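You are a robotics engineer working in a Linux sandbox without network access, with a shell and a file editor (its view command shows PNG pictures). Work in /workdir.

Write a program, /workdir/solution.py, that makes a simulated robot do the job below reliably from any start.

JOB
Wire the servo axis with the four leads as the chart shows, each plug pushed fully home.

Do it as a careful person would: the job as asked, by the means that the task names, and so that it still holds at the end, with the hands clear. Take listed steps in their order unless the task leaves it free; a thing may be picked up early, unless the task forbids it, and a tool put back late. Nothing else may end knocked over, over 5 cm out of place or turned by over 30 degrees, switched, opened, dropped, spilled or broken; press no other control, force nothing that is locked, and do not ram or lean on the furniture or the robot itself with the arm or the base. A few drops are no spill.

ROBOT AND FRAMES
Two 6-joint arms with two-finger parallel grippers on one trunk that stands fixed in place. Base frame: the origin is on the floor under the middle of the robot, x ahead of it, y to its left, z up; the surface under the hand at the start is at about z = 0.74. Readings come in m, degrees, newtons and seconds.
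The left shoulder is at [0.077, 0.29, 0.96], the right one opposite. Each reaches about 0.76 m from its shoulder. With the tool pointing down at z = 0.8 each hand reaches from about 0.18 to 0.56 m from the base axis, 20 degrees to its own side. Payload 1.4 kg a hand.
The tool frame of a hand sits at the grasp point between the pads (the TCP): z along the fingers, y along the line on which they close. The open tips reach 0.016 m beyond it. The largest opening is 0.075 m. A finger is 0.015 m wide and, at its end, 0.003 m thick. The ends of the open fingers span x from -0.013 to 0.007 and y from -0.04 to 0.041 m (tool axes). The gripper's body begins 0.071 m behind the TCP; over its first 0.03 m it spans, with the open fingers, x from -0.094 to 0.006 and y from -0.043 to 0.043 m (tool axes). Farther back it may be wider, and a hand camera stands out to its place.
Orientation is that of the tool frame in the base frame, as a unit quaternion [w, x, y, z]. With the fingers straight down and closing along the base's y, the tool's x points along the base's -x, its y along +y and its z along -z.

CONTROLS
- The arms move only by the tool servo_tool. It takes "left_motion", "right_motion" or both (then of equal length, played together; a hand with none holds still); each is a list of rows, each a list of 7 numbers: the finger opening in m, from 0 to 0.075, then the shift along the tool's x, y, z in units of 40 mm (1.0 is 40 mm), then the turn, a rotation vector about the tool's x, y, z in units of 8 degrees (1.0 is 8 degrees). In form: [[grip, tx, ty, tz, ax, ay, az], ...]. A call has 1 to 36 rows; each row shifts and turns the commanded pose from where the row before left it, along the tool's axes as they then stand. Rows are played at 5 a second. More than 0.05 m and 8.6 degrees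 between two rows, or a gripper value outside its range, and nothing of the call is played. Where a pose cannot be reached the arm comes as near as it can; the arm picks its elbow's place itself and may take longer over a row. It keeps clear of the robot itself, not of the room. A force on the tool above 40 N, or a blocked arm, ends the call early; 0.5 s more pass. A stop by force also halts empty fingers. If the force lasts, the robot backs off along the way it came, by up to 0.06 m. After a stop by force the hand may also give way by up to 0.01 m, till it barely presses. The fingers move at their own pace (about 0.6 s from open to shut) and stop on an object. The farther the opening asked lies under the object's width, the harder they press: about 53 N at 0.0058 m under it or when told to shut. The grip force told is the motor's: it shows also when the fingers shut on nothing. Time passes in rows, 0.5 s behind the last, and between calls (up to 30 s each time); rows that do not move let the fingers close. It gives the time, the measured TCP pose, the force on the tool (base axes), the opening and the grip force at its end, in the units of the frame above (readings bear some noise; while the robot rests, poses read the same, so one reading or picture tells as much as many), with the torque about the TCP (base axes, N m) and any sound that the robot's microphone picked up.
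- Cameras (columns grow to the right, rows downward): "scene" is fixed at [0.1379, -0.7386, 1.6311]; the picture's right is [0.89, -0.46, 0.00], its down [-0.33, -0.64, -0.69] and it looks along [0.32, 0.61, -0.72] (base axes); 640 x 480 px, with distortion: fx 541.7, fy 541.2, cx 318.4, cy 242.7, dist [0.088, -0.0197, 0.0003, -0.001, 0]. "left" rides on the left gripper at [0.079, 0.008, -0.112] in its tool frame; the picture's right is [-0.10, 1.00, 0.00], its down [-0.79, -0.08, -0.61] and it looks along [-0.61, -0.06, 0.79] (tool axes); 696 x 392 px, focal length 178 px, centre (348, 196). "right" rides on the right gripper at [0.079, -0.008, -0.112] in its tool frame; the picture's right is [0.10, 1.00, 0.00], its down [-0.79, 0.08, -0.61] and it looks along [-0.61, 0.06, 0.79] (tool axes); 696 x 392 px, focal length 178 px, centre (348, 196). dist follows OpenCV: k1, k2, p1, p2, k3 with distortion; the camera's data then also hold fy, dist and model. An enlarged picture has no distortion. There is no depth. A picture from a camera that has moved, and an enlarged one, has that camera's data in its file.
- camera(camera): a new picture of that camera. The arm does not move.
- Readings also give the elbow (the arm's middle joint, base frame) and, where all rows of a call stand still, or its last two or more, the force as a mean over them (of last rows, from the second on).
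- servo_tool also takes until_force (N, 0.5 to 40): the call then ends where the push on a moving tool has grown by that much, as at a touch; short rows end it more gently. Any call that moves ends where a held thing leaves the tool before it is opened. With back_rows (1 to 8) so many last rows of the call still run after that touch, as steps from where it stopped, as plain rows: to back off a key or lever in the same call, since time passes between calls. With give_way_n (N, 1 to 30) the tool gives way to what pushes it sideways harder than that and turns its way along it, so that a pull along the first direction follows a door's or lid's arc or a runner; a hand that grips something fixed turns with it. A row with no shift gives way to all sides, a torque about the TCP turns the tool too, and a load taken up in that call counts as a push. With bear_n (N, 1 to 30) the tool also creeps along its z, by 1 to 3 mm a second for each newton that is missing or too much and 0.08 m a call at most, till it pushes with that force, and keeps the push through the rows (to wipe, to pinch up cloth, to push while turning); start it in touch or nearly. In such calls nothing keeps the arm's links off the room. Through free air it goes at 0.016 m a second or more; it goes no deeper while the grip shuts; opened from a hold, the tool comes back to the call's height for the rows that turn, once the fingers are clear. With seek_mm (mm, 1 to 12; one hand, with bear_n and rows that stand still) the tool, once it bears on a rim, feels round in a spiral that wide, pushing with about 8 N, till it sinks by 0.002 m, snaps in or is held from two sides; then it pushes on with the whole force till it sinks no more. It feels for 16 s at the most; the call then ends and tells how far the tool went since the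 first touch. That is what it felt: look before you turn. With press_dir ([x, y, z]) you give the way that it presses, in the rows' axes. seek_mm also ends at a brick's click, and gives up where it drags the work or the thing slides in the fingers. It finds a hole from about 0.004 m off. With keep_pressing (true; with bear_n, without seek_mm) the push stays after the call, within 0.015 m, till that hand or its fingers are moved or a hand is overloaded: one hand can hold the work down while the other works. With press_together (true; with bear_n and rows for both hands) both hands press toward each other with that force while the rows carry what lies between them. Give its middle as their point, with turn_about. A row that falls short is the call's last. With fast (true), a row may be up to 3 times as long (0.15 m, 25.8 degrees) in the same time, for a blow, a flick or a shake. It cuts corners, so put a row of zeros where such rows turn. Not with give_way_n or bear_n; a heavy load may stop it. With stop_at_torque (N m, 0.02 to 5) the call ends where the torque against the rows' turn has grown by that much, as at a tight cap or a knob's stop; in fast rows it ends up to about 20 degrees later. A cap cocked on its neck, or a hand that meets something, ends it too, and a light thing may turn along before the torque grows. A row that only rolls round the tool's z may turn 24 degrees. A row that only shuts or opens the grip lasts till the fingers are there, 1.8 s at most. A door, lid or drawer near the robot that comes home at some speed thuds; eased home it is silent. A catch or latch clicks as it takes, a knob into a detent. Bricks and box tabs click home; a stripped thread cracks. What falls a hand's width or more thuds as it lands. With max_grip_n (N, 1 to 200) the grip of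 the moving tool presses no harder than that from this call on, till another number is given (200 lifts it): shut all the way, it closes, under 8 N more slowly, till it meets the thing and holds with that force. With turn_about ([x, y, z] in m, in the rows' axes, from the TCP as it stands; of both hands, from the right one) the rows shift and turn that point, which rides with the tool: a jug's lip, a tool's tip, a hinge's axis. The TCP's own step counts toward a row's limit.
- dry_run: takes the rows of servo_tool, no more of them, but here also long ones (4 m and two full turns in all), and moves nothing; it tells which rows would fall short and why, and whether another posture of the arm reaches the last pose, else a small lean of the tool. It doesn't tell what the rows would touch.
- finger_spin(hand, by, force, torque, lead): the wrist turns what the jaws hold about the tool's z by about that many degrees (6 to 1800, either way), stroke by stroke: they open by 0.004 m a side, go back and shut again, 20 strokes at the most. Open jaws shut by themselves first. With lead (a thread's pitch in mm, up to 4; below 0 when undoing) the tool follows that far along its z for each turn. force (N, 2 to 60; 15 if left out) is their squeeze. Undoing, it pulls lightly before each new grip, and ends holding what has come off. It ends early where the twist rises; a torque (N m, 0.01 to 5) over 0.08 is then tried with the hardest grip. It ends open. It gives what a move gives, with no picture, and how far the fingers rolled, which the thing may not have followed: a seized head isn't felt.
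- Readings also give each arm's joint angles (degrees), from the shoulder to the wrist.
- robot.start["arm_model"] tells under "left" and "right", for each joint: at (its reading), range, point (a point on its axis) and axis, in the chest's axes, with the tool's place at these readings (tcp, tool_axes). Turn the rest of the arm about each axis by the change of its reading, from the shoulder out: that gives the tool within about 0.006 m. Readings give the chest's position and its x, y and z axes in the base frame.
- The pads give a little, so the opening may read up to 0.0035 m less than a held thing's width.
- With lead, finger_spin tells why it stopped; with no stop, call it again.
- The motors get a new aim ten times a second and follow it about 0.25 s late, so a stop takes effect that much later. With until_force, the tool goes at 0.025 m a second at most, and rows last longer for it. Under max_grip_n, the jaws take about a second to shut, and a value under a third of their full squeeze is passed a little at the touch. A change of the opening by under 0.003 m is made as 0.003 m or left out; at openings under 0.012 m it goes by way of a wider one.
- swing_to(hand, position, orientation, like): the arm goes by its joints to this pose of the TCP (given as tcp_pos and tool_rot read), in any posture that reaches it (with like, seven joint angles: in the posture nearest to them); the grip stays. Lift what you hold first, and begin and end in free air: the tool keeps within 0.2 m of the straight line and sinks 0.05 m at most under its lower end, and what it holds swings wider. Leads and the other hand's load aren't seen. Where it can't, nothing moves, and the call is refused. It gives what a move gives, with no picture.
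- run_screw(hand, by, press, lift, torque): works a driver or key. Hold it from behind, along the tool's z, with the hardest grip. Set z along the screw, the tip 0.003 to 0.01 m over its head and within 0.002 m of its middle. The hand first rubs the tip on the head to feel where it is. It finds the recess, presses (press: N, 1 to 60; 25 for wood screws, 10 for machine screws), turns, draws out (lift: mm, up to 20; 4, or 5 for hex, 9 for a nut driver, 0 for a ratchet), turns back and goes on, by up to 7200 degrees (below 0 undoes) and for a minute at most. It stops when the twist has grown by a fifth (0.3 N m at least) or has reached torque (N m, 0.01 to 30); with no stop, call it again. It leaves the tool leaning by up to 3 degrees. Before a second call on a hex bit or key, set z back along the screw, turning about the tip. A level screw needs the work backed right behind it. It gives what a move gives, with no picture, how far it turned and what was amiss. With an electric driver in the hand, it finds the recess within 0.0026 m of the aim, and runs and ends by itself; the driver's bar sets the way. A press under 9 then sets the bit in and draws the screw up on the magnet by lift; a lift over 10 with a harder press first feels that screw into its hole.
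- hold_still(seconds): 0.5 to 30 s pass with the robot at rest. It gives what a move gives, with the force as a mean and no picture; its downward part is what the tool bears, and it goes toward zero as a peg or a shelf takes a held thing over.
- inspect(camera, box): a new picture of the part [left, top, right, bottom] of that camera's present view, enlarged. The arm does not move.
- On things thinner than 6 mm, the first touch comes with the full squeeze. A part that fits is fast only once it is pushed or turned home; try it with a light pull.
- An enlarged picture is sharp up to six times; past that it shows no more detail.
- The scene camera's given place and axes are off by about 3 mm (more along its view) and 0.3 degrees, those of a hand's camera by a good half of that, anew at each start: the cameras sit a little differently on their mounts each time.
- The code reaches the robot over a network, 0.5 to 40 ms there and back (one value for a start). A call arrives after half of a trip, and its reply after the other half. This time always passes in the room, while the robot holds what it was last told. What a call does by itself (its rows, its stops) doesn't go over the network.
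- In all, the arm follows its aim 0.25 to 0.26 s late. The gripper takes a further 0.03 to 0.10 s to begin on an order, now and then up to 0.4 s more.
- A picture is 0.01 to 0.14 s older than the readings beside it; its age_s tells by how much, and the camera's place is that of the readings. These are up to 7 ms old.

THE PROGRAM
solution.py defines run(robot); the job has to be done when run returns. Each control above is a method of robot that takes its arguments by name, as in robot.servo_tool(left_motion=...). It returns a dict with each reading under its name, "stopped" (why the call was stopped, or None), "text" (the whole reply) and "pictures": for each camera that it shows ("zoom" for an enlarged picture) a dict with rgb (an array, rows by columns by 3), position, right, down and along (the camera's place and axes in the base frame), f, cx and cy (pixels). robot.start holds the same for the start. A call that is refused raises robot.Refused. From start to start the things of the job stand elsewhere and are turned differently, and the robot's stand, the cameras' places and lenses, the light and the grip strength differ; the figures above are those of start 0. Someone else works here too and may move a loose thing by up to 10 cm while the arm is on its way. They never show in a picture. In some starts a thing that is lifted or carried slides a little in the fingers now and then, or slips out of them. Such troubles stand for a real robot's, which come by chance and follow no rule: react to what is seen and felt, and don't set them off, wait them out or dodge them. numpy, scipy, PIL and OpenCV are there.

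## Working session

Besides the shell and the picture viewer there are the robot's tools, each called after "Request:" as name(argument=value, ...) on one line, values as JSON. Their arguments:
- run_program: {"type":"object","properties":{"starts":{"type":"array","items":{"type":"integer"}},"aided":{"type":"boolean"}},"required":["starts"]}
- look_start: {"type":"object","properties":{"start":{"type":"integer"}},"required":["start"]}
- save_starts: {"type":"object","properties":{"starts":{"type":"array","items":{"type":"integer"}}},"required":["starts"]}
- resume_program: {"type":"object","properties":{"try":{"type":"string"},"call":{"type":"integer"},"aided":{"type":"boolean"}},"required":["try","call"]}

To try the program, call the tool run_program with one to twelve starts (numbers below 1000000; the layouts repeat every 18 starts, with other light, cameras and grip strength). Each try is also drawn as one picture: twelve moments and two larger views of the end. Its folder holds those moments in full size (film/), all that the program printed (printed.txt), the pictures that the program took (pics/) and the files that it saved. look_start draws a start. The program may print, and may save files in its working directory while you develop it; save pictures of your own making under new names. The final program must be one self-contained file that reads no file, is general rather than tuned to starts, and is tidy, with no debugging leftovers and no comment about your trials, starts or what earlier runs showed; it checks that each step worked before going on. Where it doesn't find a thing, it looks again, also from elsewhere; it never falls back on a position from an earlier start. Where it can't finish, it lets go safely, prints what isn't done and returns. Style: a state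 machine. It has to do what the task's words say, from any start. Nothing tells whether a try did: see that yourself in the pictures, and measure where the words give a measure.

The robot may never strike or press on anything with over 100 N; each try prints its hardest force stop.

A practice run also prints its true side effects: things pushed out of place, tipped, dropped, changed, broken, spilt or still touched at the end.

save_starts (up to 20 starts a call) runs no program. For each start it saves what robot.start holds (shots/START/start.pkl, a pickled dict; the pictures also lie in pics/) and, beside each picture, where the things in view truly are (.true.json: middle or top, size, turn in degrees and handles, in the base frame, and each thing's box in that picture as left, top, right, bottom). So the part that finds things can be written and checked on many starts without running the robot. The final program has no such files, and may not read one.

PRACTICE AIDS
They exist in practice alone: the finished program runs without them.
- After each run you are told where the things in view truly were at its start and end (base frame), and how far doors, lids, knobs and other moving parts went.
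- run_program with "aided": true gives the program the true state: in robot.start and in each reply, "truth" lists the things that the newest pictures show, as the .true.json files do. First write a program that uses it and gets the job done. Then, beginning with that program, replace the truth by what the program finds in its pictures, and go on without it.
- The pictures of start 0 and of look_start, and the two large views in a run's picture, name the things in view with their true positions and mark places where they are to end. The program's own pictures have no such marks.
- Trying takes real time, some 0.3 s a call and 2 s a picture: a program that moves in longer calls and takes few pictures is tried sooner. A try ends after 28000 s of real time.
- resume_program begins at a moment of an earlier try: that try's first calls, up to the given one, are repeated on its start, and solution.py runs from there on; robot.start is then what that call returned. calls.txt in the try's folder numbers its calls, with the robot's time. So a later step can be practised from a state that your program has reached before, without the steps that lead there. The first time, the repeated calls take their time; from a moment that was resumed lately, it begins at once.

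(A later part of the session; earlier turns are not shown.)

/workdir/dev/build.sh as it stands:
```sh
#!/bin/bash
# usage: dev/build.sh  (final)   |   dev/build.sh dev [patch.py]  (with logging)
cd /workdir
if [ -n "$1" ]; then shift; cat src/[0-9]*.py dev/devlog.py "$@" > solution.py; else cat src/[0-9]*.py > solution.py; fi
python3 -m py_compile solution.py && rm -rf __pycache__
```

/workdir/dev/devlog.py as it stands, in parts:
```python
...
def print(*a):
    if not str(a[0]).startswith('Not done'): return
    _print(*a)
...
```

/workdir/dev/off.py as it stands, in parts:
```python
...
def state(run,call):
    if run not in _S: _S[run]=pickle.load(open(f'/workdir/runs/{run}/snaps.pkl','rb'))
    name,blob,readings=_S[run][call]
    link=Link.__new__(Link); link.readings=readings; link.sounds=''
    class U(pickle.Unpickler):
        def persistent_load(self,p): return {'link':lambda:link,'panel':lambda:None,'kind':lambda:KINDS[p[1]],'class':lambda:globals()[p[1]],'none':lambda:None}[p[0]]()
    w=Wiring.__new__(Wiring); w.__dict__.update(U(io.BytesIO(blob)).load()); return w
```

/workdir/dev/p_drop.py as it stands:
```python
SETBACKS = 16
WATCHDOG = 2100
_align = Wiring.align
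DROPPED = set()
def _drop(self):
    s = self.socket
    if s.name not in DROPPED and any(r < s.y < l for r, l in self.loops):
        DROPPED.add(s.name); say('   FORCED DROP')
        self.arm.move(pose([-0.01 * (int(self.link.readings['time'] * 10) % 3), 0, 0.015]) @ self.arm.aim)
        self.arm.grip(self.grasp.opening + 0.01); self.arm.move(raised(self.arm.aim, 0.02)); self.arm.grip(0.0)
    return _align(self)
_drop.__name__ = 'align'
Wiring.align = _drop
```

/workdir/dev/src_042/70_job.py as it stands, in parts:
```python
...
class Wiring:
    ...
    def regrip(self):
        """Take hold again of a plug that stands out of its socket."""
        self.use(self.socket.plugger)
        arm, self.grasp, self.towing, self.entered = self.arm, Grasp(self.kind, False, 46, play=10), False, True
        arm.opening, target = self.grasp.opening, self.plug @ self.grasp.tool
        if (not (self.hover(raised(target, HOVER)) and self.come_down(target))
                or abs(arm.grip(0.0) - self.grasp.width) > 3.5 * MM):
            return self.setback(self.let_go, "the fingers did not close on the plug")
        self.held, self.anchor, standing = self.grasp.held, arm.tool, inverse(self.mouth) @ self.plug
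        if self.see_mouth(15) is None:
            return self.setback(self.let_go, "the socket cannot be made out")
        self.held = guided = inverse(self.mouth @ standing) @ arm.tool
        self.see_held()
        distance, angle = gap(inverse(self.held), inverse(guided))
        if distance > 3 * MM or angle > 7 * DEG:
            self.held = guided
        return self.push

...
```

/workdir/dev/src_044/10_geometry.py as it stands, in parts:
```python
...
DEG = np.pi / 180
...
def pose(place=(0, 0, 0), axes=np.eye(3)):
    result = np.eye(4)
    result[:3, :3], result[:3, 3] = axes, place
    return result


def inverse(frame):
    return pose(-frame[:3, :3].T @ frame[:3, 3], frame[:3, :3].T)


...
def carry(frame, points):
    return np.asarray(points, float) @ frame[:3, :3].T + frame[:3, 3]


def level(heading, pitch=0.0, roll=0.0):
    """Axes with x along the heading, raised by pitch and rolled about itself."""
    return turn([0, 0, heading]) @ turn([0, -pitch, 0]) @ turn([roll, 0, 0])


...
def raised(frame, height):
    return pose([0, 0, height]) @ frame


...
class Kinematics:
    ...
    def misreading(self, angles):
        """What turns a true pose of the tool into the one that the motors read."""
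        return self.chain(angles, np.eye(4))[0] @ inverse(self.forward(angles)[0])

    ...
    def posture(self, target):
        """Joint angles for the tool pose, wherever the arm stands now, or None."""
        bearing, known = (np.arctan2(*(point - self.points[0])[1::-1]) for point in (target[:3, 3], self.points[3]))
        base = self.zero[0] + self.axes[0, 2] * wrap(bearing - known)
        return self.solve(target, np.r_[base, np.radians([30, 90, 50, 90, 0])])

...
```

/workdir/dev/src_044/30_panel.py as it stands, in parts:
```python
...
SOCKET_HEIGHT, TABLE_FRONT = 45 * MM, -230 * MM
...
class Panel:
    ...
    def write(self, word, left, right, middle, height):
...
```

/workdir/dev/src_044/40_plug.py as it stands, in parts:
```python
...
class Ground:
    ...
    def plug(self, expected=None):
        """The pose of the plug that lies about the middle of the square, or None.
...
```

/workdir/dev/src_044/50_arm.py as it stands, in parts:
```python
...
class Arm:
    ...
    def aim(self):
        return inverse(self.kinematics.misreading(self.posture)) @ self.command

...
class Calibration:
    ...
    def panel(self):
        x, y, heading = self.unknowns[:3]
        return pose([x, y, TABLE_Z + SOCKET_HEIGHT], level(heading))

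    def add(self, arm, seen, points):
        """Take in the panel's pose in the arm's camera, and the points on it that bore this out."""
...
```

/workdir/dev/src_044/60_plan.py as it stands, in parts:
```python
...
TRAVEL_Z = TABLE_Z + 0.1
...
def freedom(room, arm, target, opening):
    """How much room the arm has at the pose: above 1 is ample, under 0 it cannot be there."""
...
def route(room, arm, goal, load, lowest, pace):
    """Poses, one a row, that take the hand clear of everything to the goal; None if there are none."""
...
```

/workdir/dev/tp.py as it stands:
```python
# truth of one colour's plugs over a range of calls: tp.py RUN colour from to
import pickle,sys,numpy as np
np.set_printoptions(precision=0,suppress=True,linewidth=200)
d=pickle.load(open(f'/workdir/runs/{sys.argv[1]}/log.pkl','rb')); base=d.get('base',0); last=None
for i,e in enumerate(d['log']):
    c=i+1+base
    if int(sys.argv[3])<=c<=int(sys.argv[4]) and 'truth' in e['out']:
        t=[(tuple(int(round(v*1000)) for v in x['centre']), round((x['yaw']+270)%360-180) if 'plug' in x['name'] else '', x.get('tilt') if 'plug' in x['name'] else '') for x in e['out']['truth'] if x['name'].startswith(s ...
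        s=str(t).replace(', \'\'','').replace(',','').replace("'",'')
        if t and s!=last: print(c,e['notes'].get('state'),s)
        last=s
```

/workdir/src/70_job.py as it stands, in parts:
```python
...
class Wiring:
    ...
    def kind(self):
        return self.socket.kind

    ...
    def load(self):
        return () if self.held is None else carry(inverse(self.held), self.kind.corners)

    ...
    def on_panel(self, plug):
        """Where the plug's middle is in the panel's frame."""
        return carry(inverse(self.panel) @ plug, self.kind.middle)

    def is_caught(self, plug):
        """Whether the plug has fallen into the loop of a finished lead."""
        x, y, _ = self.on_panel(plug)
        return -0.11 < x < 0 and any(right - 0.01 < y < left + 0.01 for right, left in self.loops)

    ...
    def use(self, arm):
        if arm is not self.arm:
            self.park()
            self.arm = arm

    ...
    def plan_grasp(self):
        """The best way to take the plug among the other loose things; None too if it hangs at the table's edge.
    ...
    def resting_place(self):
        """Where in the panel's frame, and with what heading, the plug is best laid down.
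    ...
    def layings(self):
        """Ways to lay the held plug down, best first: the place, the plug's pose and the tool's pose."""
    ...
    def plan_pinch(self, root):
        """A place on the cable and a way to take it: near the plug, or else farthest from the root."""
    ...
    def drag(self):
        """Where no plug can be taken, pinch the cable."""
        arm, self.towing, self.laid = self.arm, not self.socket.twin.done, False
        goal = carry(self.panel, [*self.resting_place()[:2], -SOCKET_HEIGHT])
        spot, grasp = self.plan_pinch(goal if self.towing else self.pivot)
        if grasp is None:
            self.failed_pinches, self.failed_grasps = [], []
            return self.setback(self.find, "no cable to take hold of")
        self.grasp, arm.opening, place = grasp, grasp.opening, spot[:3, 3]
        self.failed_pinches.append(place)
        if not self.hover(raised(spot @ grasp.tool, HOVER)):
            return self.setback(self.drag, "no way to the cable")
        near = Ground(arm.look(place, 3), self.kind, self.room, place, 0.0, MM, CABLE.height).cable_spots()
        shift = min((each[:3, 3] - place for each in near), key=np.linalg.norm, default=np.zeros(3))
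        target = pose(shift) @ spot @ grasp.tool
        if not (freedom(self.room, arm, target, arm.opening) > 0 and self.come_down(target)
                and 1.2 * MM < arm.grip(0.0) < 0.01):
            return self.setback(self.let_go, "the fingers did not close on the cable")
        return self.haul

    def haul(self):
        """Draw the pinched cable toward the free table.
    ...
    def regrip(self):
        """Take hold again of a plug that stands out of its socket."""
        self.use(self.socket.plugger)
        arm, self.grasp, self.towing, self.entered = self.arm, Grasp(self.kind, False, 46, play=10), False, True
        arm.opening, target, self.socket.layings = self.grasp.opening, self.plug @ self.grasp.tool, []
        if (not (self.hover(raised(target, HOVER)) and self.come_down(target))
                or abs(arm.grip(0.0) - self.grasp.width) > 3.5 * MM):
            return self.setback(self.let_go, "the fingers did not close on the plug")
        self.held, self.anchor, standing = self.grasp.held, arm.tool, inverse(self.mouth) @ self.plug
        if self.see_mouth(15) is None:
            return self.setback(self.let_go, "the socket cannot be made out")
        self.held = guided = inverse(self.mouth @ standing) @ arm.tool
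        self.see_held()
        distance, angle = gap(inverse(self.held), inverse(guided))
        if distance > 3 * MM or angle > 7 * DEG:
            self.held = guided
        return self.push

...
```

```bash
cd /workdir; python3 - <<'E'
p='src/70_job.py'; s=open(p).read()
a='''                    self.failed_pinches, self.failed_grasps = [], []
                break
'''
b='''                    self.failed_pinches, self.failed_grasps = [], []
                elif freedom(self.room, arm, down := raised(arm.aim, end[2, 3] - arm.aim[2, 3]), arm.opening) > 0:
                    self.go(down, lowest=0, pace=0.01)
                break
'''
assert s.count(a)==1; open(p,'w').write(s.replace(a,b))
E
cd dev; cat > t_caught.py <<'E'
from off import *
import pickle
for run in ('042_start148','042_start386','042_start55','042_start56'):
    S=pickle.load(open(f'/workdir/runs/{run}/snaps.pkl','rb')); seen=set()
    for c,(n,b,r) in sorted(S.items()):
        if n!='align': continue
        w=state(run,c)
        if w.socket.name in seen or not any(a<w.socket.y<b for a,b in w.loops): continue
        seen.add(w.socket.name); w.held=None; t=time.time()
        for h in (0,25):
            w.plug=w.panel@pose([-0.02,w.socket.y,-SOCKET_HEIGHT+w.kind.height/2],level(w.outward*-h*DEG))
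            w.cables=[w.plug@pose([-w.kind.length-d,0,0]) for d in np.arange(0.02,0.12,0.008)]
            w.failed_pinches=[];w.failed_grasps=[];w.clutter=[]; w.towing=True
            g=w.plan_grasp()
            goal=carry(w.panel,[*w.resting_place()[:2],-SOCKET_HEIGHT])
            spot,grasp=w.plan_pinch(goal)
            out=[run,w.socket.name,w.arm.side,h,w.is_caught(w.plug),'grasp',g and g.manner,'pinch',grasp and grasp.manner,None if spot is None else carry(inverse(w.panel),spot[:3,3])*1000]
            if grasp:
                T=spot@grasp.tool; arm=w.arm; arm.posture=arm.kinematics.posture(T); arm.command=arm.kinematics.misreading(arm.posture)@T; arm.opening=0.0
                def go(goal,lowest=TRAVEL_Z,pace=.035,**o):
                    p=route(w.room,arm,goal,(),lowest,pace); out.append(p and (len(p),round(max(q[2,3] for q in p),3),w.on_panel(goal)*1000)); return bool(p)
                w.go=go; w.haul()
            print(*out,f'{time.time()-t:.1f}s')
E
python3 t_caught.py
```

```text
042_start148 drive MOTOR right 0 True grasp (46, 12, 0, False, 10, False) pinch (25, 0, 0, False, 18, False) [-98.  -86.  -42.8] (48, np.float64(0.88), array([-124.2, -282.9,   -8. ])) 0.1s
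042_start148 drive MOTOR right 25 True grasp (46, 0, -14, False, 10, False) pinch (25, 0, 0, False, 18, False) [ -90.7 -119.   -42.8] (48, np.float64(0.88), array([-127.2, -310.3,   -8. ])) 0.4s
042_start148 drive 24 V left 0 True grasp (46, -12, 0, False, 18, False) pinch (25, 0, 0, False, 18, False) [-84.   86.  -42.8] (47, np.float64(0.88), array([-111.3,  283.2,   -9.2])) 0.1s
042_start148 drive 24 V left 25 True grasp (46, 0, 0, False, 10, False) pinch (25, 0, 0, False, 18, False) [-85.3 116.4 -42.8] (47, np.float64(0.88), array([-115.1,  310.8,   -9.2])) 0.3s
042_start386 drive MOTOR right 0 True grasp (46, 12, 0, False, 10, False) pinch (25, 0, 0, False, 18, False) [-90.  -86.  -42.8] (47, np.float64(0.88), array([-121.3, -282. ,   -8. ])) 0.1s
042_start386 drive MOTOR right 25 True grasp (46, 0, -14, False, 10, False) pinch (25, 0, 0, False, 18, False) [ -83.4 -115.6  -42.8] (47, np.float64(0.88), array([-124.4, -305.9,   -8. ])) 0.3s
042_start386 drive 24 V left 0 True grasp (46, -12, 0, False, 18, False) pinch (25, 0, 0, False, 18, False) [-92.   86.  -42.8] (47, np.float64(0.88), array([-115.3,  283.8,   -9.2])) 0.1s
042_start386 drive 24 V left 25 True grasp (46, 0, 0, False, 10, False) pinch (25, 0, 0, False, 18, False) [-85.3 116.4 -42.8] (47, np.float64(0.88), array([-115.1,  310.8,   -9.2])) 0.3s
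042_start55 drive MOTOR right 0 True grasp (46, 12, 0, False, 10, False) pinch (25, 0, 0, False, 18, False) [-90.  -86.  -42.8] (47, np.float64(0.88), array([-121.3, -282. ,   -8. ])) 0.1s
042_start55 drive MOTOR right 25 True grasp (46, 0, -14, False, 10, False) pinch (25, 0, 0, False, 18, False) [ -83.4 -115.6  -42.8] (47, np.float64(0.88), array([-124.4, -305.9,   -8. ])) 0.4s
042_start55 drive 24 V left 0 True grasp (46, -12, 0, False, 18, False) pinch (25, 0, 0, False, 18, False) [-84.   86.  -42.8] (47, np.float64(0.88), array([-111.3,  283.2,   -9.2])) 0.1s
042_start55 drive 24 V left 25 True grasp (46, 0, 0, False, 10, False) pinch (25, 0, 0, False, 18, False) [-78.  113.  -42.8] (47, np.float64(0.88), array([-111.3,  306.8,   -9.2])) 0.3s
042_start56 drive MOTOR right 0 True grasp (46, 12, 0, False, 10, False) pinch (25, 0, 0, False, 18, False) [-90.  -86.  -42.8] (47, np.float64(0.88), array([-121.3, -282. ,   -8. ])) 0.1s
042_start56 drive MOTOR right 25 True grasp (46, 0, -14, False, 10, False) pinch (25, 0, 0, False, 18, False) [ -83.4 -115.6  -42.8] (47, np.float64(0.88), array([-124.4, -305.9,   -8. ])) 0.4s
042_start56 drive 24 V left 0 True grasp (46, -12, 0, False, 18, False) pinch (25, 0, 0, False, 18, False) [-84.   86.  -42.8] (47, np.float64(0.88), array([-111.3,  283.2,   -9.2])) 0.1s
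042_start56 drive 24 V left 25 True grasp (46, 0, 0, False, 10, False) pinch (25, 0, 0, False, 18, False) [-78.  113.  -42.8] (47, np.float64(0.88), array([-111.3,  306.8,   -9.2])) 0.3s
```

```bash
cd /workdir; dev/build.sh dev dev/p_drop.py; rm -rf dev/src_044; cp -r src dev/src_044
```

```text
(no output)
```

Request:
run_program(starts=[34,53,36,73,20,75,27,33,31,28,30,25], aided=true)

```text
start 34: the program ran to its end; ended at 786 s after 417 calls; force stops 0; side effects: none; picture: runs/044_start34/film.png
truly, at the start (base frame, m): red power lead middle [0.594, 0.279, 0.744]; red plug middle [0.58, 0.376, 0.748], turned -4.0 degrees; red plug middle [0.67, 0.369, 0.748], turned -4.0 degrees; green network lead middle [0.398, 0.282, 0.743]; green plug middle [0.32, 0.365, 0.747], turned 20.0 degrees; green plug middle [0.405, 0.395, 0.747], turned 20.0 degrees; yellow encoder lead middle [0.374, -0.347, 0.743]; yellow plug middle [0.349, -0.455, 0.747], turned -170.0 degrees; yellow plug middle [0.437, -0.439, 0.747], turned -170.0 degrees; orange motor lead middle [0.641, -0.337, 0.745]; orange plug middle [0.555, -0.411, 0.75], turned 155.0 degrees; orange plug middle [0.637, -0.449, 0.75], turned 154.0 degrees
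truly, at the end (base frame, m): red power lead middle [0.376, 0.11, 0.772]; red plug middle [0.466, 0.192, 0.785], turned -90.0 degrees; red plug middle [0.466, 0.007, 0.785], turned -90.0 degrees; green network lead middle [0.367, 0.018, 0.766]; green plug middle [0.468, 0.072, 0.785], turned -90.0 degrees; green plug middle [0.467, -0.036, 0.785], turned -90.0 degrees; yellow encoder lead middle [0.364, -0.173, 0.769]; yellow plug middle [0.463, -0.225, 0.785], turned -90.0 degrees; yellow plug middle [0.463, -0.122, 0.785], turned -91.0 degrees; orange motor lead middle [0.361, -0.216, 0.775]; orange plug middle [0.463, -0.269, 0.785], turned -90.0 degrees; orange plug middle [0.464, -0.165, 0.785], turned -90.0 degrees
done 8 real 1575s setbacks 3 reach align align

start 53: the program ran to its end; ended at 918 s after 469 calls; force stops 0; side effects: none; picture: runs/044_start53/film.png
truly, at the start (base frame, m): red power lead middle [0.688, 0.246, 0.744]; red plug middle [0.643, 0.341, 0.748], turned 0.0 degrees; red plug middle [0.733, 0.34, 0.748], turned 0.0 degrees; green network lead middle [0.53, 0.194, 0.743]; green plug middle [0.442, 0.266, 0.747], turned 27.0 degrees; green plug middle [0.521, 0.307, 0.747], turned 27.0 degrees; yellow encoder lead middle [0.431, -0.379, 0.743]; yellow plug middle [0.35, -0.455, 0.747], turned 157.0 degrees; yellow plug middle [0.432, -0.49, 0.747], turned 157.0 degrees; orange motor lead middle [0.635, -0.411, 0.745]; orange plug middle [0.681, -0.481, 0.75], turned -142.0 degrees; orange plug middle [0.752, -0.425, 0.75], turned -142.0 degrees
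truly, at the end (base frame, m): red power lead middle [0.428, -0.001, 0.773]; red plug middle [0.516, 0.092, 0.785], turned -90.0 degrees; red plug middle [0.516, -0.093, 0.785], turned -90.0 degrees; green network lead middle [0.417, -0.082, 0.766]; green plug middle [0.517, -0.028, 0.785], turned -90.0 degrees; green plug middle [0.517, -0.136, 0.785], turned -90.0 degrees; yellow encoder lead middle [0.414, -0.274, 0.768]; yellow plug middle [0.513, -0.325, 0.785], turned -90.0 degrees; yellow plug middle [0.513, -0.222, 0.785], turned -90.0 degrees; orange motor lead middle [0.427, -0.35, 0.781]; orange plug middle [0.514, -0.369, 0.785], turned -90.0 degrees; orange plug middle [0.514, -0.265, 0.785], turned -90.0 degrees
done 8 real 1752s setbacks 7 grip shift_grip reach find align reach align

start 36: the program ran to its end; ended at 1054 s after 559 calls; force stops 0; side effects: none; picture: runs/044_start36/film.png
truly, at the start (base frame, m): green network lead middle [0.396, 0.279, 0.743]; green plug middle [0.375, 0.391, 0.747], turned -13.0 degrees; green plug middle [0.463, 0.371, 0.747], turned -13.0 degrees; yellow encoder lead middle [0.437, -0.272, 0.744]; yellow plug middle [0.4, -0.351, 0.747], turned 171.0 degrees; yellow plug middle [0.468, -0.384, 0.747], turned 171.0 degrees; orange motor lead middle [0.659, -0.407, 0.745]; orange plug middle [0.601, -0.471, 0.75], turned 143.0 degrees; orange plug middle [0.673, -0.525, 0.75], turned 143.0 degrees
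truly, at the end (base frame, m): red power lead middle [0.42, 0.101, 0.788]; red plug middle [0.466, 0.192, 0.785], turned -90.0 degrees; green network lead middle [0.368, 0.017, 0.763]; green plug middle [0.468, 0.072, 0.785], turned -90.0 degrees; green plug middle [0.467, -0.036, 0.785], turned -90.0 degrees; yellow encoder lead middle [0.373, -0.194, 0.769]; yellow plug middle [0.463, -0.225, 0.785], turned -90.0 degrees; yellow plug middle [0.463, -0.122, 0.785], turned -90.0 degrees; orange motor lead middle [0.375, -0.184, 0.786]; orange plug middle [0.464, -0.165, 0.785], turned 90.0 degrees; orange plug middle [0.464, -0.269, 0.785], turned 90.0 degrees
done 8 real 1912s setbacks 10 reach align reach reach reach find find carry_over align check

start 73: the program ran to its end; ended at 966 s after 524 calls; force stops 1, the hardest at 40 N; side effects: none; picture: runs/044_start73/film.png
truly, at the start (base frame, m): red power lead middle [0.436, 0.287, 0.744]; red plug middle [0.44, 0.399, 0.748], turned -26.0 degrees; red plug middle [0.521, 0.36, 0.748], turned -26.0 degrees; green network lead middle [0.551, 0.173, 0.79]; green plug middle [0.475, 0.225, 0.747], turned 17.0 degrees; yellow encoder lead middle [0.31, -0.359, 0.743]; yellow plug middle [0.292, -0.469, 0.747], turned -166.0 degrees; yellow plug middle [0.379, -0.447, 0.747], turned -166.0 degrees; orange motor lead middle [0.672, -0.328, 0.745]; orange plug middle [0.601, -0.416, 0.75], turned 164.0 degrees; orange plug middle [0.688, -0.44, 0.75], turned 165.0 degrees
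truly, at the end (base frame, m): red power lead middle [0.373, 0.05, 0.772]; red plug middle [0.466, 0.142, 0.786], turned -90.0 degrees; red plug middle [0.466, -0.043, 0.785], turned -91.0 degrees; green network lead middle [0.402, -0.054, 0.823]; green plug middle [0.467, 0.022, 0.785], turned -89.0 degrees; green plug middle [0.467, -0.086, 0.785], turned -90.0 degrees; yellow encoder lead middle [0.364, -0.224, 0.769]; yellow plug middle [0.463, -0.275, 0.785], turned -90.0 degrees; yellow plug middle [0.463, -0.172, 0.785], turned -90.0 degrees; orange motor lead middle [0.362, -0.267, 0.772]; orange plug middle [0.464, -0.319, 0.785], turned -90.0 degrees; orange plug middle [0.464, -0.215, 0.785], turned -90.0 degrees
done 8 real 1960s setbacks 9 align find reach reach align check push check align

start 20: the program ran to its end; ended at 752 s after 390 calls; force stops 0; side effects: none; picture: runs/044_start20/film.png
truly, at the start (base frame, m): red power lead middle [0.635, 0.393, 0.744]; red plug middle [0.628, 0.502, 0.748], turned -16.0 degrees; red plug middle [0.714, 0.477, 0.748], turned -16.0 degrees; green network lead middle [0.449, 0.294, 0.743]; green plug middle [0.391, 0.366, 0.747], turned 33.0 degrees; green plug middle [0.467, 0.414, 0.747], turned 33.0 degrees; yellow encoder lead middle [0.375, -0.151, 0.743]; yellow plug middle [0.356, -0.261, 0.747], turned -166.0 degrees; yellow plug middle [0.443, -0.239, 0.747], turned -166.0 degrees; orange motor lead middle [0.526, -0.232, 0.749]; orange plug middle [0.517, -0.31, 0.75], turned -148.0 degrees; orange plug middle [0.593, -0.262, 0.75], turned -148.0 degrees
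truly, at the end (base frame, m): red power lead middle [0.373, 0.204, 0.77]; red plug middle [0.466, 0.292, 0.785], turned -90.0 degrees; red plug middle [0.466, 0.107, 0.785], turned -91.0 degrees; green network lead middle [0.376, 0.148, 0.769]; green plug middle [0.467, 0.172, 0.785], turned -90.0 degrees; green plug middle [0.467, 0.064, 0.785], turned -90.0 degrees; yellow encoder lead middle [0.364, -0.073, 0.769]; yellow plug middle [0.463, -0.125, 0.785], turned -90.0 degrees; yellow plug middle [0.463, -0.022, 0.785], turned -90.0 degrees; orange motor lead middle [0.403, -0.112, 0.784]; orange plug middle [0.464, -0.169, 0.785], turned -90.0 degrees; orange plug middle [0.464, -0.065, 0.785], turned -91.0 degrees
done 8 real 1785s setbacks 2 align align

start 75: the program ran to its end; ended at 782 s after 404 calls; force stops 0; side effects: none; picture: runs/044_start75/film.png
truly, at the start (base frame, m): red power lead middle [0.665, 0.283, 0.744]; red plug middle [0.59, 0.366, 0.748], turned 18.0 degrees; red plug middle [0.676, 0.394, 0.748], turned 18.0 degrees; green network lead middle [0.332, 0.286, 0.743]; green plug middle [0.327, 0.399, 0.747], turned -21.0 degrees; green plug middle [0.411, 0.367, 0.747], turned -21.0 degrees; yellow encoder lead middle [0.416, -0.442, 0.743]; yellow plug middle [0.442, -0.55, 0.747], turned -143.0 degrees; yellow plug middle [0.513, -0.495, 0.747], turned -143.0 degrees; orange motor lead middle [0.567, -0.319, 0.745]; orange plug middle [0.525, -0.414, 0.75], turned -168.0 degrees; orange plug middle [0.613, -0.395, 0.75], turned -168.0 degrees
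truly, at the end (base frame, m): red power lead middle [0.373, 0.099, 0.771]; red plug middle [0.466, 0.192, 0.785], turned -90.0 degrees; red plug middle [0.466, 0.007, 0.785], turned -90.0 degrees; green network lead middle [0.367, 0.019, 0.766]; green plug middle [0.468, 0.072, 0.785], turned -90.0 degrees; green plug middle [0.467, -0.036, 0.785], turned -90.0 degrees; yellow encoder lead middle [0.364, -0.173, 0.77]; yellow plug middle [0.463, -0.225, 0.785], turned -90.0 degrees; yellow plug middle [0.463, -0.122, 0.785], turned -90.0 degrees; orange motor lead middle [0.379, -0.2, 0.781]; orange plug middle [0.464, -0.269, 0.785], turned -90.0 degrees; orange plug middle [0.464, -0.165, 0.785], turned -90.0 degrees
done 8 real 1627s setbacks 2 align align

start 27: the program ran to its end; ended at 754 s after 395 calls; force stops 0; side effects: none; picture: runs/044_start27/film.png
truly, at the start (base frame, m): red power lead middle [0.601, 0.341, 0.744]; red plug middle [0.532, 0.429, 0.748], turned 14.0 degrees; red plug middle [0.619, 0.451, 0.748], turned 14.0 degrees; green network lead middle [0.412, 0.292, 0.743]; green plug middle [0.323, 0.362, 0.747], turned 28.0 degrees; green plug middle [0.402, 0.405, 0.747], turned 28.0 degrees; yellow encoder lead middle [0.376, -0.241, 0.743]; yellow plug middle [0.365, -0.352, 0.747], turned -162.0 degrees; yellow plug middle [0.451, -0.324, 0.747], turned -162.0 degrees; orange motor lead middle [0.565, -0.348, 0.745]; orange plug middle [0.54, -0.457, 0.75], turned -169.0 degrees; orange plug middle [0.628, -0.441, 0.75], turned -170.0 degrees
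truly, at the end (base frame, m): red power lead middle [0.373, 0.099, 0.772]; red plug middle [0.466, 0.192, 0.785], turned -89.0 degrees; red plug middle [0.466, 0.007, 0.785], turned -90.0 degrees; green network lead middle [0.366, 0.018, 0.767]; green plug middle [0.467, 0.072, 0.785], turned -90.0 degrees; green plug middle [0.467, -0.036, 0.785], turned -90.0 degrees; yellow encoder lead middle [0.364, -0.174, 0.768]; yellow plug middle [0.463, -0.225, 0.785], turned -90.0 degrees; yellow plug middle [0.463, -0.122, 0.785], turned -90.0 degrees; orange motor lead middle [0.362, -0.217, 0.774]; orange plug middle [0.464, -0.269, 0.785], turned -89.0 degrees; orange plug middle [0.464, -0.165, 0.785], turned -90.0 degrees
done 8 real 1798s setbacks 2 align align

start 33: the program ran to its end; ended at 857 s after 451 calls; force stops 0; side effects: none; picture: runs/044_start33/film.png
truly, at the start (base frame, m): red power lead middle [0.596, 0.271, 0.744]; red plug middle [0.601, 0.37, 0.748], turned -18.0 degrees; red plug middle [0.687, 0.342, 0.748], turned -18.0 degrees; green network lead middle [0.379, 0.235, 0.743]; green plug middle [0.298, 0.315, 0.747], turned 22.0 degrees; green plug middle [0.382, 0.348, 0.747], turned 22.0 degrees; yellow encoder lead middle [0.457, -0.404, 0.743]; yellow plug middle [0.425, -0.51, 0.747], turned -173.0 degrees; yellow plug middle [0.514, -0.5, 0.747], turned -173.0 degrees; orange motor lead middle [0.576, -0.313, 0.749]; orange plug middle [0.563, -0.411, 0.75], turned -150.0 degrees; orange plug middle [0.641, -0.366, 0.75], turned -150.0 degrees
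truly, at the end (base frame, m): red power lead middle [0.376, 0.107, 0.772]; red plug middle [0.466, 0.192, 0.785], turned -89.0 degrees; red plug middle [0.466, 0.007, 0.785], turned -91.0 degrees; green network lead middle [0.366, 0.017, 0.767]; green plug middle [0.467, 0.072, 0.785], turned -89.0 degrees; green plug middle [0.467, -0.036, 0.785], turned -90.0 degrees; yellow encoder lead middle [0.364, -0.174, 0.769]; yellow plug middle [0.463, -0.225, 0.785], turned -90.0 degrees; yellow plug middle [0.463, -0.122, 0.785], turned -90.0 degrees; orange motor lead middle [0.385, -0.2, 0.787]; orange plug middle [0.464, -0.269, 0.785], turned -90.0 degrees; orange plug middle [0.464, -0.165, 0.785], turned -90.0 degrees
done 8 real 1652s setbacks 2 align align

start 31: the program ran to its end; ended at 757 s after 390 calls; force stops 0; side effects: none; picture: runs/044_start31/film.png
truly, at the start (base frame, m): red power lead middle [0.615, 0.282, 0.744]; red plug middle [0.59, 0.391, 0.748], turned -10.0 degrees; red plug middle [0.678, 0.375, 0.748], turned -10.0 degrees; green network lead middle [0.432, 0.124, 0.743]; green plug middle [0.371, 0.214, 0.747], turned 15.0 degrees; green plug middle [0.458, 0.238, 0.747], turned 15.0 degrees; yellow encoder lead middle [0.408, -0.369, 0.743]; yellow plug middle [0.403, -0.48, 0.747], turned -159.0 degrees; yellow plug middle [0.487, -0.447, 0.747], turned -159.0 degrees; orange motor lead middle [0.575, -0.342, 0.745]; orange plug middle [0.557, -0.396, 0.75], turned -172.0 degrees; orange plug middle [0.646, -0.383, 0.75], turned -173.0 degrees
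truly, at the end (base frame, m): red power lead middle [0.373, 0.05, 0.771]; red plug middle [0.466, 0.142, 0.785], turned -90.0 degrees; red plug middle [0.466, -0.043, 0.785], turned -90.0 degrees; green network lead middle [0.367, -0.022, 0.767]; green plug middle [0.467, 0.022, 0.785], turned -90.0 degrees; green plug middle [0.467, -0.086, 0.785], turned -90.0 degrees; yellow encoder lead middle [0.364, -0.223, 0.767]; yellow plug middle [0.463, -0.275, 0.785], turned -90.0 degrees; yellow plug middle [0.463, -0.172, 0.785], turned -90.0 degrees; orange motor lead middle [0.409, -0.289, 0.781]; orange plug middle [0.464, -0.319, 0.785], turned -91.0 degrees; orange plug middle [0.464, -0.215, 0.785], turned -90.0 degrees
done 8 real 1605s setbacks 2 align align

start 28: the program ran to its end; ended at 839 s after 435 calls; force stops 0; side effects: none; picture: runs/044_start28/film.png
truly, at the start (base frame, m): red power lead middle [0.5, 0.399, 0.744]; red plug middle [0.512, 0.51, 0.748], turned -30.0 degrees; red plug middle [0.59, 0.465, 0.748], turned -30.0 degrees; green network lead middle [0.317, 0.257, 0.743]; green plug middle [0.292, 0.367, 0.747], turned -10.0 degrees; green plug middle [0.38, 0.351, 0.747], turned -10.0 degrees; yellow encoder lead middle [0.416, -0.233, 0.743]; yellow plug middle [0.393, -0.342, 0.747], turned -168.0 degrees; yellow plug middle [0.481, -0.324, 0.747], turned -168.0 degrees; orange motor lead middle [0.54, -0.354, 0.745]; orange plug middle [0.515, -0.467, 0.75], turned -166.0 degrees; orange plug middle [0.603, -0.445, 0.75], turned -166.0 degrees
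truly, at the end (base frame, m): red power lead middle [0.373, 0.149, 0.773]; red plug middle [0.466, 0.242, 0.785], turned -89.0 degrees; red plug middle [0.466, 0.057, 0.785], turned -90.0 degrees; green network lead middle [0.366, 0.068, 0.768]; green plug middle [0.467, 0.122, 0.785], turned -90.0 degrees; green plug middle [0.467, 0.014, 0.785], turned -90.0 degrees; yellow encoder lead middle [0.363, -0.124, 0.771]; yellow plug middle [0.463, -0.175, 0.785], turned -90.0 degrees; yellow plug middle [0.463, -0.072, 0.785], turned -90.0 degrees; orange motor lead middle [0.363, -0.16, 0.773]; orange plug middle [0.464, -0.219, 0.785], turned -90.0 degrees; orange plug middle [0.464, -0.115, 0.785], turned -91.0 degrees
done 8 real 1860s setbacks 4 grip check align align

start 30: the program ran to its end; ended at 785 s after 410 calls; force stops 0; side effects: none; picture: runs/044_start30/film.png
truly, at the start (base frame, m): red power lead middle [0.58, 0.269, 0.744]; red plug middle [0.544, 0.352, 0.748], turned 10.0 degrees; red plug middle [0.633, 0.367, 0.748], turned 10.0 degrees; green network lead middle [0.386, 0.233, 0.743]; green plug middle [0.338, 0.336, 0.747], turned 1.0 degrees; green plug middle [0.428, 0.338, 0.747], turned 2.0 degrees; yellow encoder lead middle [0.567, -0.419, 0.743]; yellow plug middle [0.47, -0.473, 0.747], turned 143.0 degrees; yellow plug middle [0.542, -0.527, 0.747], turned 143.0 degrees; orange motor lead middle [0.664, -0.387, 0.745]; orange plug middle [0.632, -0.492, 0.75], turned -177.0 degrees; orange plug middle [0.722, -0.487, 0.75], turned -177.0 degrees
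truly, at the end (base frame, m): red power lead middle [0.38, 0.11, 0.772]; red plug middle [0.466, 0.192, 0.785], turned -90.0 degrees; red plug middle [0.466, 0.007, 0.785], turned -90.0 degrees; green network lead middle [0.367, 0.018, 0.766]; green plug middle [0.467, 0.072, 0.785], turned -90.0 degrees; green plug middle [0.467, -0.036, 0.785], turned -90.0 degrees; yellow encoder lead middle [0.363, -0.174, 0.77]; yellow plug middle [0.463, -0.225, 0.785], turned -90.0 degrees; yellow plug middle [0.463, -0.122, 0.785], turned -90.0 degrees; orange motor lead middle [0.362, -0.223, 0.773]; orange plug middle [0.464, -0.269, 0.785], turned -89.0 degrees; orange plug middle [0.464, -0.165, 0.785], turned -90.0 degrees
done 8 real 1850s setbacks 4 align align align align

start 25: the program ran to its end; ended at 791 s after 413 calls; force stops 0; side effects: none; picture: runs/044_start25/film.png
truly, at the start (base frame, m): red power lead middle [0.577, 0.237, 0.75]; red plug middle [0.685, 0.253, 0.748], turned -33.0 degrees; green network lead middle [0.342, 0.194, 0.743]; green plug middle [0.331, 0.307, 0.747], turned -18.0 degrees; green plug middle [0.416, 0.28, 0.747], turned -17.0 degrees; yellow encoder lead middle [0.398, -0.256, 0.743]; yellow plug middle [0.32, -0.336, 0.747], turned 159.0 degrees; yellow plug middle [0.404, -0.368, 0.747], turned 159.0 degrees; orange motor lead middle [0.604, -0.346, 0.745]; orange plug middle [0.584, -0.454, 0.75], turned -170.0 degrees; orange plug middle [0.672, -0.438, 0.75], turned -170.0 degrees
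truly, at the end (base frame, m): red power lead middle [0.387, 0.112, 0.778]; red plug middle [0.466, 0.192, 0.785], turned -90.0 degrees; green network lead middle [0.366, 0.018, 0.768]; green plug middle [0.467, 0.072, 0.785], turned -90.0 degrees; green plug middle [0.467, -0.036, 0.785], turned -90.0 degrees; yellow encoder lead middle [0.364, -0.174, 0.77]; yellow plug middle [0.463, -0.225, 0.785], turned -90.0 degrees; yellow plug middle [0.463, -0.122, 0.785], turned -90.0 degrees; orange motor lead middle [0.363, -0.221, 0.773]; orange plug middle [0.464, -0.269, 0.785], turned -90.0 degrees; orange plug middle [0.464, -0.165, 0.785], turned -90.0 degrees
done 8 real 1590s setbacks 3 align align grip
```

```bash
cd /workdir; for s in 36 73 53; do echo "== $s"; awk '/FORCED DROP/{n=45} n>0{print; n--}' <(grep -E "^[A-Z_]+ |FORCED|SETBACK|^      !|   grasp" runs/044_start$s/trace.txt) | sed 's/ real=[0-9]*//; s/true.*//; s/  */ /g; s/ t=[0-9]*//; s/call //' | cut -c1-90 | tr '\n' '|' | cut -c1-2600; echo; done; for s in 36 25; do python3 dev/tp.py 044_start$s red 0 600 | tail -3; done
```

```text
== 36
 FORCED DROP|ALIGN drive MOTOR 162| SETBACK the plug has slipped out|LET_GO drive MOTOR 162|FIND drive MOTOR 164| grasp (46, 0, 0, False, 18, False) False |REACH drive MOTOR 170| SETBACK the fingers did not get down|LET_GO drive MOTOR 173|FIND drive MOTOR 175| grasp (42, 0, 0, False, 18, True) False |REACH drive MOTOR 181| SETBACK the fingers did not get down|LET_GO drive MOTOR 185|FIND drive MOTOR 187| grasp (42, 0, 0, False, 18, False) False |REACH drive MOTOR 193| SETBACK the fingers did not get down|LET_GO drive MOTOR 197|FIND drive MOTOR 199| SETBACK no plug to take hold of| grasp None None |DRAG drive MOTOR 205|HAUL drive MOTOR 209| ! 210 stopped in row 20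 (right hand): the force on the tool changed by as much as was ask|LET_GO drive MOTOR 211|FIND drive MOTOR 213| SETBACK no plug to take hold of| grasp None None |DRAG drive MOTOR 219|HAUL drive MOTOR 225|LET_GO drive MOTOR 227|FIND drive MOTOR 229| grasp (10, 0, 0, False, 18, False) False |REACH drive MOTOR 233|GRIP drive MOTOR 236|DRAW_OUT drive MOTOR 239|PUT_DOWN drive MOTOR 239|SHIFT_GRIP drive MOTOR 241|GRIP drive MOTOR 246|DRAW_OUT drive MOTOR 249|CARRY_OVER drive MOTOR 249| ! 250 stopped in row 10 (right hand): the held thing left the tool; the commanded pose is| SETBACK the plug did not get to the socket|LET_GO drive MOTOR 250| FORCED DROP|ALIGN drive 24 V 418| SETBACK the plug has slipped out|LET_GO drive 24 V 418|FIND drive 24 V 420| grasp (46, 0, 0, False, 18, False) False |REACH drive 24 V 435|GRIP drive 24 V 439|DRAW_OUT drive 24 V 442|CARRY_OVER drive 24 V 442|ALIGN drive 24 V 443|ENTER drive 24 V 445|PUSH drive 24 V 461| ! 474 None ['heard: snap']|RELEASE drive 24 V 475|CHECK drive 24 V 478|CHOOSE drive 24 V 480|FIND supply OUT 480| grasp (46, 0, 0, False, 18, False) False |REACH supply OUT 483|GRIP supply OUT 488|DRAW_OUT supply OUT 491|CARRY_OVER supply OUT 491|ALIGN supply OUT 492|ENTER supply OUT 494|PUSH supply OUT 498| ! 505 None ['heard: snap']|RELEASE supply OUT 506|CHECK supply OUT 509|CHOOSE supply OUT 511|CHECK drive IN 511|CHOOSE drive IN 513|CHECK controller NET 513|CHOOSE controller NET 515|CHECK drive 24 V 515|CHOOSE drive 24 V 517|CHECK drive ENC 518| SETBACK the plug is not fully home|REGRIP drive ENC 520|PUSH drive ENC 527|RELEASE drive ENC 537|CHECK drive ENC 540|CHOOSE drive ENC 542|CHECK motor ENC 542|CHOOSE motor ENC 544|

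== 73
 FORCED DROP|ALIGN drive MOTOR 125| SETBACK the plug has slipped out|LET_GO drive MOTOR 125|FIND drive MOTOR 127| SETBACK no plug to take hold of| grasp None None |DRAG drive MOTOR 133|HAUL drive MOTOR 138|LET_GO drive MOTOR 140|FIND drive MOTOR 142| grasp (25, 0, 28, True, 18, False) False |REACH drive MOTOR 153|GRIP drive MOTOR 159|DRAW_OUT drive MOTOR 162|CARRY_OVER drive MOTOR 162|ALIGN drive MOTOR 163|ENTER drive MOTOR 165|PUSH drive MOTOR 171| ! 178 None ['heard: snap']|RELEASE drive MOTOR 179|CHECK drive MOTOR 182|CHOOSE drive MOTOR 184|FIND motor MOTOR 184| grasp (46, 0, 0, False, 18, False) False |REACH motor MOTOR 187| SETBACK the fingers did not get down|LET_GO motor MOTOR 193|FIND motor MOTOR 195| grasp (10, 0, 0, False, 18, True) False |REACH motor MOTOR 198|GRIP motor MOTOR 203|DRAW_OUT motor MOTOR 206|PUT_DOWN motor MOTOR 206|SHIFT_GRIP motor MOTOR 208|GRIP motor MOTOR 210|DRAW_OUT motor MOTOR 213|CARRY_OVER motor MOTOR 213|ALIGN motor MOTOR 214|ENTER motor MOTOR 216|PUSH motor MOTOR 220| ! 225 None ['heard: snap']|RELEASE motor MOTOR 226|CHECK motor MOTOR 229|CHOOSE motor MOTOR 231| FORCED DROP|ALIGN drive 24 V 427| SETBACK the plug has slipped out|LET_GO drive 24 V 427|FIND drive 24 V 429| grasp (46, 0, 0, False, 18, False) False |REACH drive 24 V 441|GRIP drive 24 V 447|DRAW_OUT drive 24 V 450|CARRY_OVER drive 24 V 450|ALIGN drive 24 V 451|ENTER drive 24 V 453|PUSH drive 24 V 459| ! 464 None ['heard: snap']|RELEASE drive 24 V 465|CHECK drive 24 V 468|CHOOSE drive 24 V 470|FIND supply OUT 470| grasp (10, 0, 0, False, 18, False) False |REACH supply OUT 473|GRIP supply OUT 476|DRAW_OUT supply OUT 479|PUT_DOWN supply OUT 479|SHIFT_GRIP supply OUT 481|GRIP supply OUT 484|DRAW_OUT supply OUT 487|CARRY_OVER supply OUT 487|ALIGN supply OUT 488|ENTER supply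 OUT 490|PUSH supply OUT 494| ! 501 None ['heard: snap']|RELEASE supply OUT 502|CHECK supply OUT 505|CHOOSE supply OUT 507|CHECK drive IN 507|CHOOSE drive IN 509|CHECK controller NET 509|CHOOSE controller NET 511|CHECK drive 24 V 511|CHOOSE drive 24 V 513|CHECK drive ENC 514|CHOOSE drive ENC 516|CHECK motor ENC 516|CHOOSE motor ENC 518|CHECK drive MOTOR 518|

== 53
 FORCED DROP|ALIGN drive MOTOR 165| SETBACK the plug has slipped out|LET_GO drive MOTOR 165|FIND drive MOTOR 167| grasp (42, 0, 0, False, 10, False) False |REACH drive MOTOR 173|GRIP drive MOTOR 177|DRAW_OUT drive MOTOR 180|CARRY_OVER drive MOTOR 180|ALIGN drive MOTOR 181|ENTER drive MOTOR 183|PUSH drive MOTOR 187| ! 194 None ['heard: snap']|RELEASE drive MOTOR 195|CHECK drive MOTOR 198|CHOOSE drive MOTOR 200|FIND motor MOTOR 200| grasp (10, 0, 0, False, 18, False) False |REACH motor MOTOR 203|GRIP motor MOTOR 206|DRAW_OUT motor MOTOR 209|PUT_DOWN motor MOTOR 209|SHIFT_GRIP motor MOTOR 211|GRIP motor MOTOR 213|DRAW_OUT motor MOTOR 216|CARRY_OVER motor MOTOR 216|ALIGN motor MOTOR 217|ENTER motor MOTOR 219|PUSH motor MOTOR 225| ! 232 None ['heard: snap']|RELEASE motor MOTOR 233|CHECK motor MOTOR 236|CHOOSE motor MOTOR 238|FIND drive IN 239| grasp (10, 0, -28, False, 18, False) False |REACH drive IN 243|GRIP drive IN 246|DRAW_OUT drive IN 249|PUT_DOWN drive IN 250|SHIFT_GRIP drive IN 252|LET_GO drive IN 252|FIND drive IN 254| grasp (42, 0, 0, False, 18, False) False |REACH drive IN 259| FORCED DROP|ALIGN drive 24 V 376| SETBACK the plug has slipped out|LET_GO drive 24 V 376|FIND drive 24 V 378| grasp (42, 0, 14, False, 18, False) False |REACH drive 24 V 389|GRIP drive 24 V 394|DRAW_OUT drive 24 V 397|PUT_DOWN drive 24 V 397|SHIFT_GRIP drive 24 V 399|GRIP drive 24 V 404|DRAW_OUT drive 24 V 407|CARRY_OVER drive 24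 V 407|ALIGN drive 24 V 408|ENTER drive 24 V 410|PUSH drive 24 V 414| ! 419 None ['heard: snap']|RELEASE drive 24 V 420|CHECK drive 24 V 423|CHOOSE drive 24 V 425|FIND supply OUT 425| grasp (42, 0, 0, False, 18, False) False |REACH supply OUT 428|GRIP supply OUT 431|DRAW_OUT supply OUT 434|CARRY_OVER supply OUT 434|ALIGN supply OUT 435|ENTER supply OUT 437|PUSH supply OUT 441| ! 446 None ['heard: snap']|RELEASE supply OUT 447|CHECK supply OUT 450|CHOOSE supply OUT 452|CHECK drive IN 452|CHOOSE drive IN 454|CHECK controller NET 454|CHOOSE controller NET 456|CHECK drive 24 V 456|CHOOSE drive 24 V 458|CHECK drive ENC 459|CHOOSE drive ENC 461|CHECK motor ENC 461|CHOOSE motor ENC 463|CHECK drive MOTOR 463|

542 check [((465 8 785) -3 89)]
551 check [((420 101 788)) ((465 8 785) -3 89)]
557 check [((420 101 788)) ((466 192 785) 0 90)]
392 release [((387 112 778)) ((466 192 785) 0 90) ((466 7 785) 0 90)]
393 release [((387 112 778)) ((466 192 785) 0 91) ((466 7 785) 0 90)]
398 check [((387 112 778)) ((466 7 785) 0 90)]
```

```bash
cd /workdir; python3 - <<'E'
p='src/70_job.py'; s=open(p).read()
a='''        arm.opening, target, self.socket.layings = self.grasp.opening, self.plug @ self.grasp.tool, []
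'''
b='''        arm.opening, target = self.grasp.opening, self.plug @ self.grasp.tool
'''
assert s.count(a)==1; s=s.replace(a,b)
a='''        """Take hold again of a plug that stands out of its socket."""
        self.use(self.socket.plugger)
'''
b='''        """Take hold again of a plug that stands out of its socket, to push it all the way."""
        self.use(self.socket.plugger)
        self.socket.layings.clear()
'''
assert s.count(a)==1; s=s.replace(a,b)
open(p,'w').write(s)
E
dev/build.sh; diff dev/final_043.py solution.py; cp solution.py dev/final_045.py; awk 'length>120' solution.py | wc -l; grep -n -i -E "truth|open\(|pickle|trial|debug|layout|start [0-9]" solution.py; sed -n 1,40p solution.py
```

```text
1276a1277,1281
>     @property
>     def loops(self):
>         """The stretches of the row that the finished leads span."""
>         return [sorted((socket.y, socket.twin.y)) for socket in self.sockets if socket.done and socket.twin.done]
> 
1280a1286,1290
>     def is_caught(self, plug):
>         """Whether the plug has fallen into the loop of a finished lead."""
>         x, y, _ = self.on_panel(plug)
>         return -0.11 < x < 0 and any(right - 0.01 < y < left + 0.01 for right, left in self.loops)
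> 
1536a1547,1548
>             if self.is_caught(self.plug) and socket.setbacks < 8:
>                 break
1677,1678c1689
<         loops = [sorted((socket.y, socket.twin.y)) for socket in self.sockets if socket.done and socket.twin.done]
<         return (all(high < right - 0.045 or low > left + 0.045 for right, left in loops)
---
>         return (all(high < right - 0.045 or low > left + 0.045 for right, left in self.loops)
1788a1800
>         A plug in another lead's loop is lifted out over it, so that the two do not wind round each other.
1790c1802
<         arm, angle = self.arm, 0.0
---
>         arm, angle, caught = self.arm, 0.0, self.plug is not None and self.is_caught(self.plug)
1794c1806
<             way *= min(1, 0.1 / np.linalg.norm(way))
---
>             way *= min(1, (0.2 if caught else 0.1) / np.linalg.norm(way))
1802c1814,1815
<                 if self.go(end, lowest=end[2, 3] if self.towing else TRAVEL_Z, pace=0.01, until_force=12):
---
>                 lowest = TRAVEL_Z + 0.04 if caught else end[2, 3] if self.towing else TRAVEL_Z
>                 if self.go(end, lowest=lowest, pace=0.01, until_force=12):
1803a1817,1818
>                 elif freedom(self.room, arm, down := raised(arm.aim, end[2, 3] - arm.aim[2, 3]), arm.opening) > 0:
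>                     self.go(down, lowest=0, pace=0.01)
1950c1965
<         """Take hold again of a plug that stands out of its socket."""
---
>         """Take hold again of a plug that stands out of its socket, to push it all the way."""
1951a1967
>         self.socket.layings.clear()
0
"""Wire the servo axis with its four leads as the chart shows.

The hands' cameras find the devices' front panel, which also serves to calibrate the arms, and read the chart. Then,
socket by socket, a plug is found on the table, taken from behind, felt into its socket, pushed till it snaps home
and looked at. The state machine is the class Wiring at the end of this file.
"""

import math
from itertools import islice, product
from types import SimpleNamespace

import cv2
import numpy as np
from PIL import Image, ImageDraw, ImageFont
from scipy.optimize import least_squares
from scipy.spatial import ConvexHull
from scipy.spatial.distance import cdist
from scipy.spatial.transform import Rotation

MM = 0.001
DEG = np.pi / 180
TABLE_Z = 0.74


# ---------------------------------------------------------------- geometry

def turn(vector):
    return cv2.Rodrigues(np.asarray(vector, float))[0]


def turn_vector(matrix):
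    return Rotation.from_matrix(matrix[:3, :3]).as_rotvec()


def pose(place=(0, 0, 0), axes=np.eye(3)):
    result = np.eye(4)
    result[:3, :3], result[:3, 3] = axes, place
    return result
```

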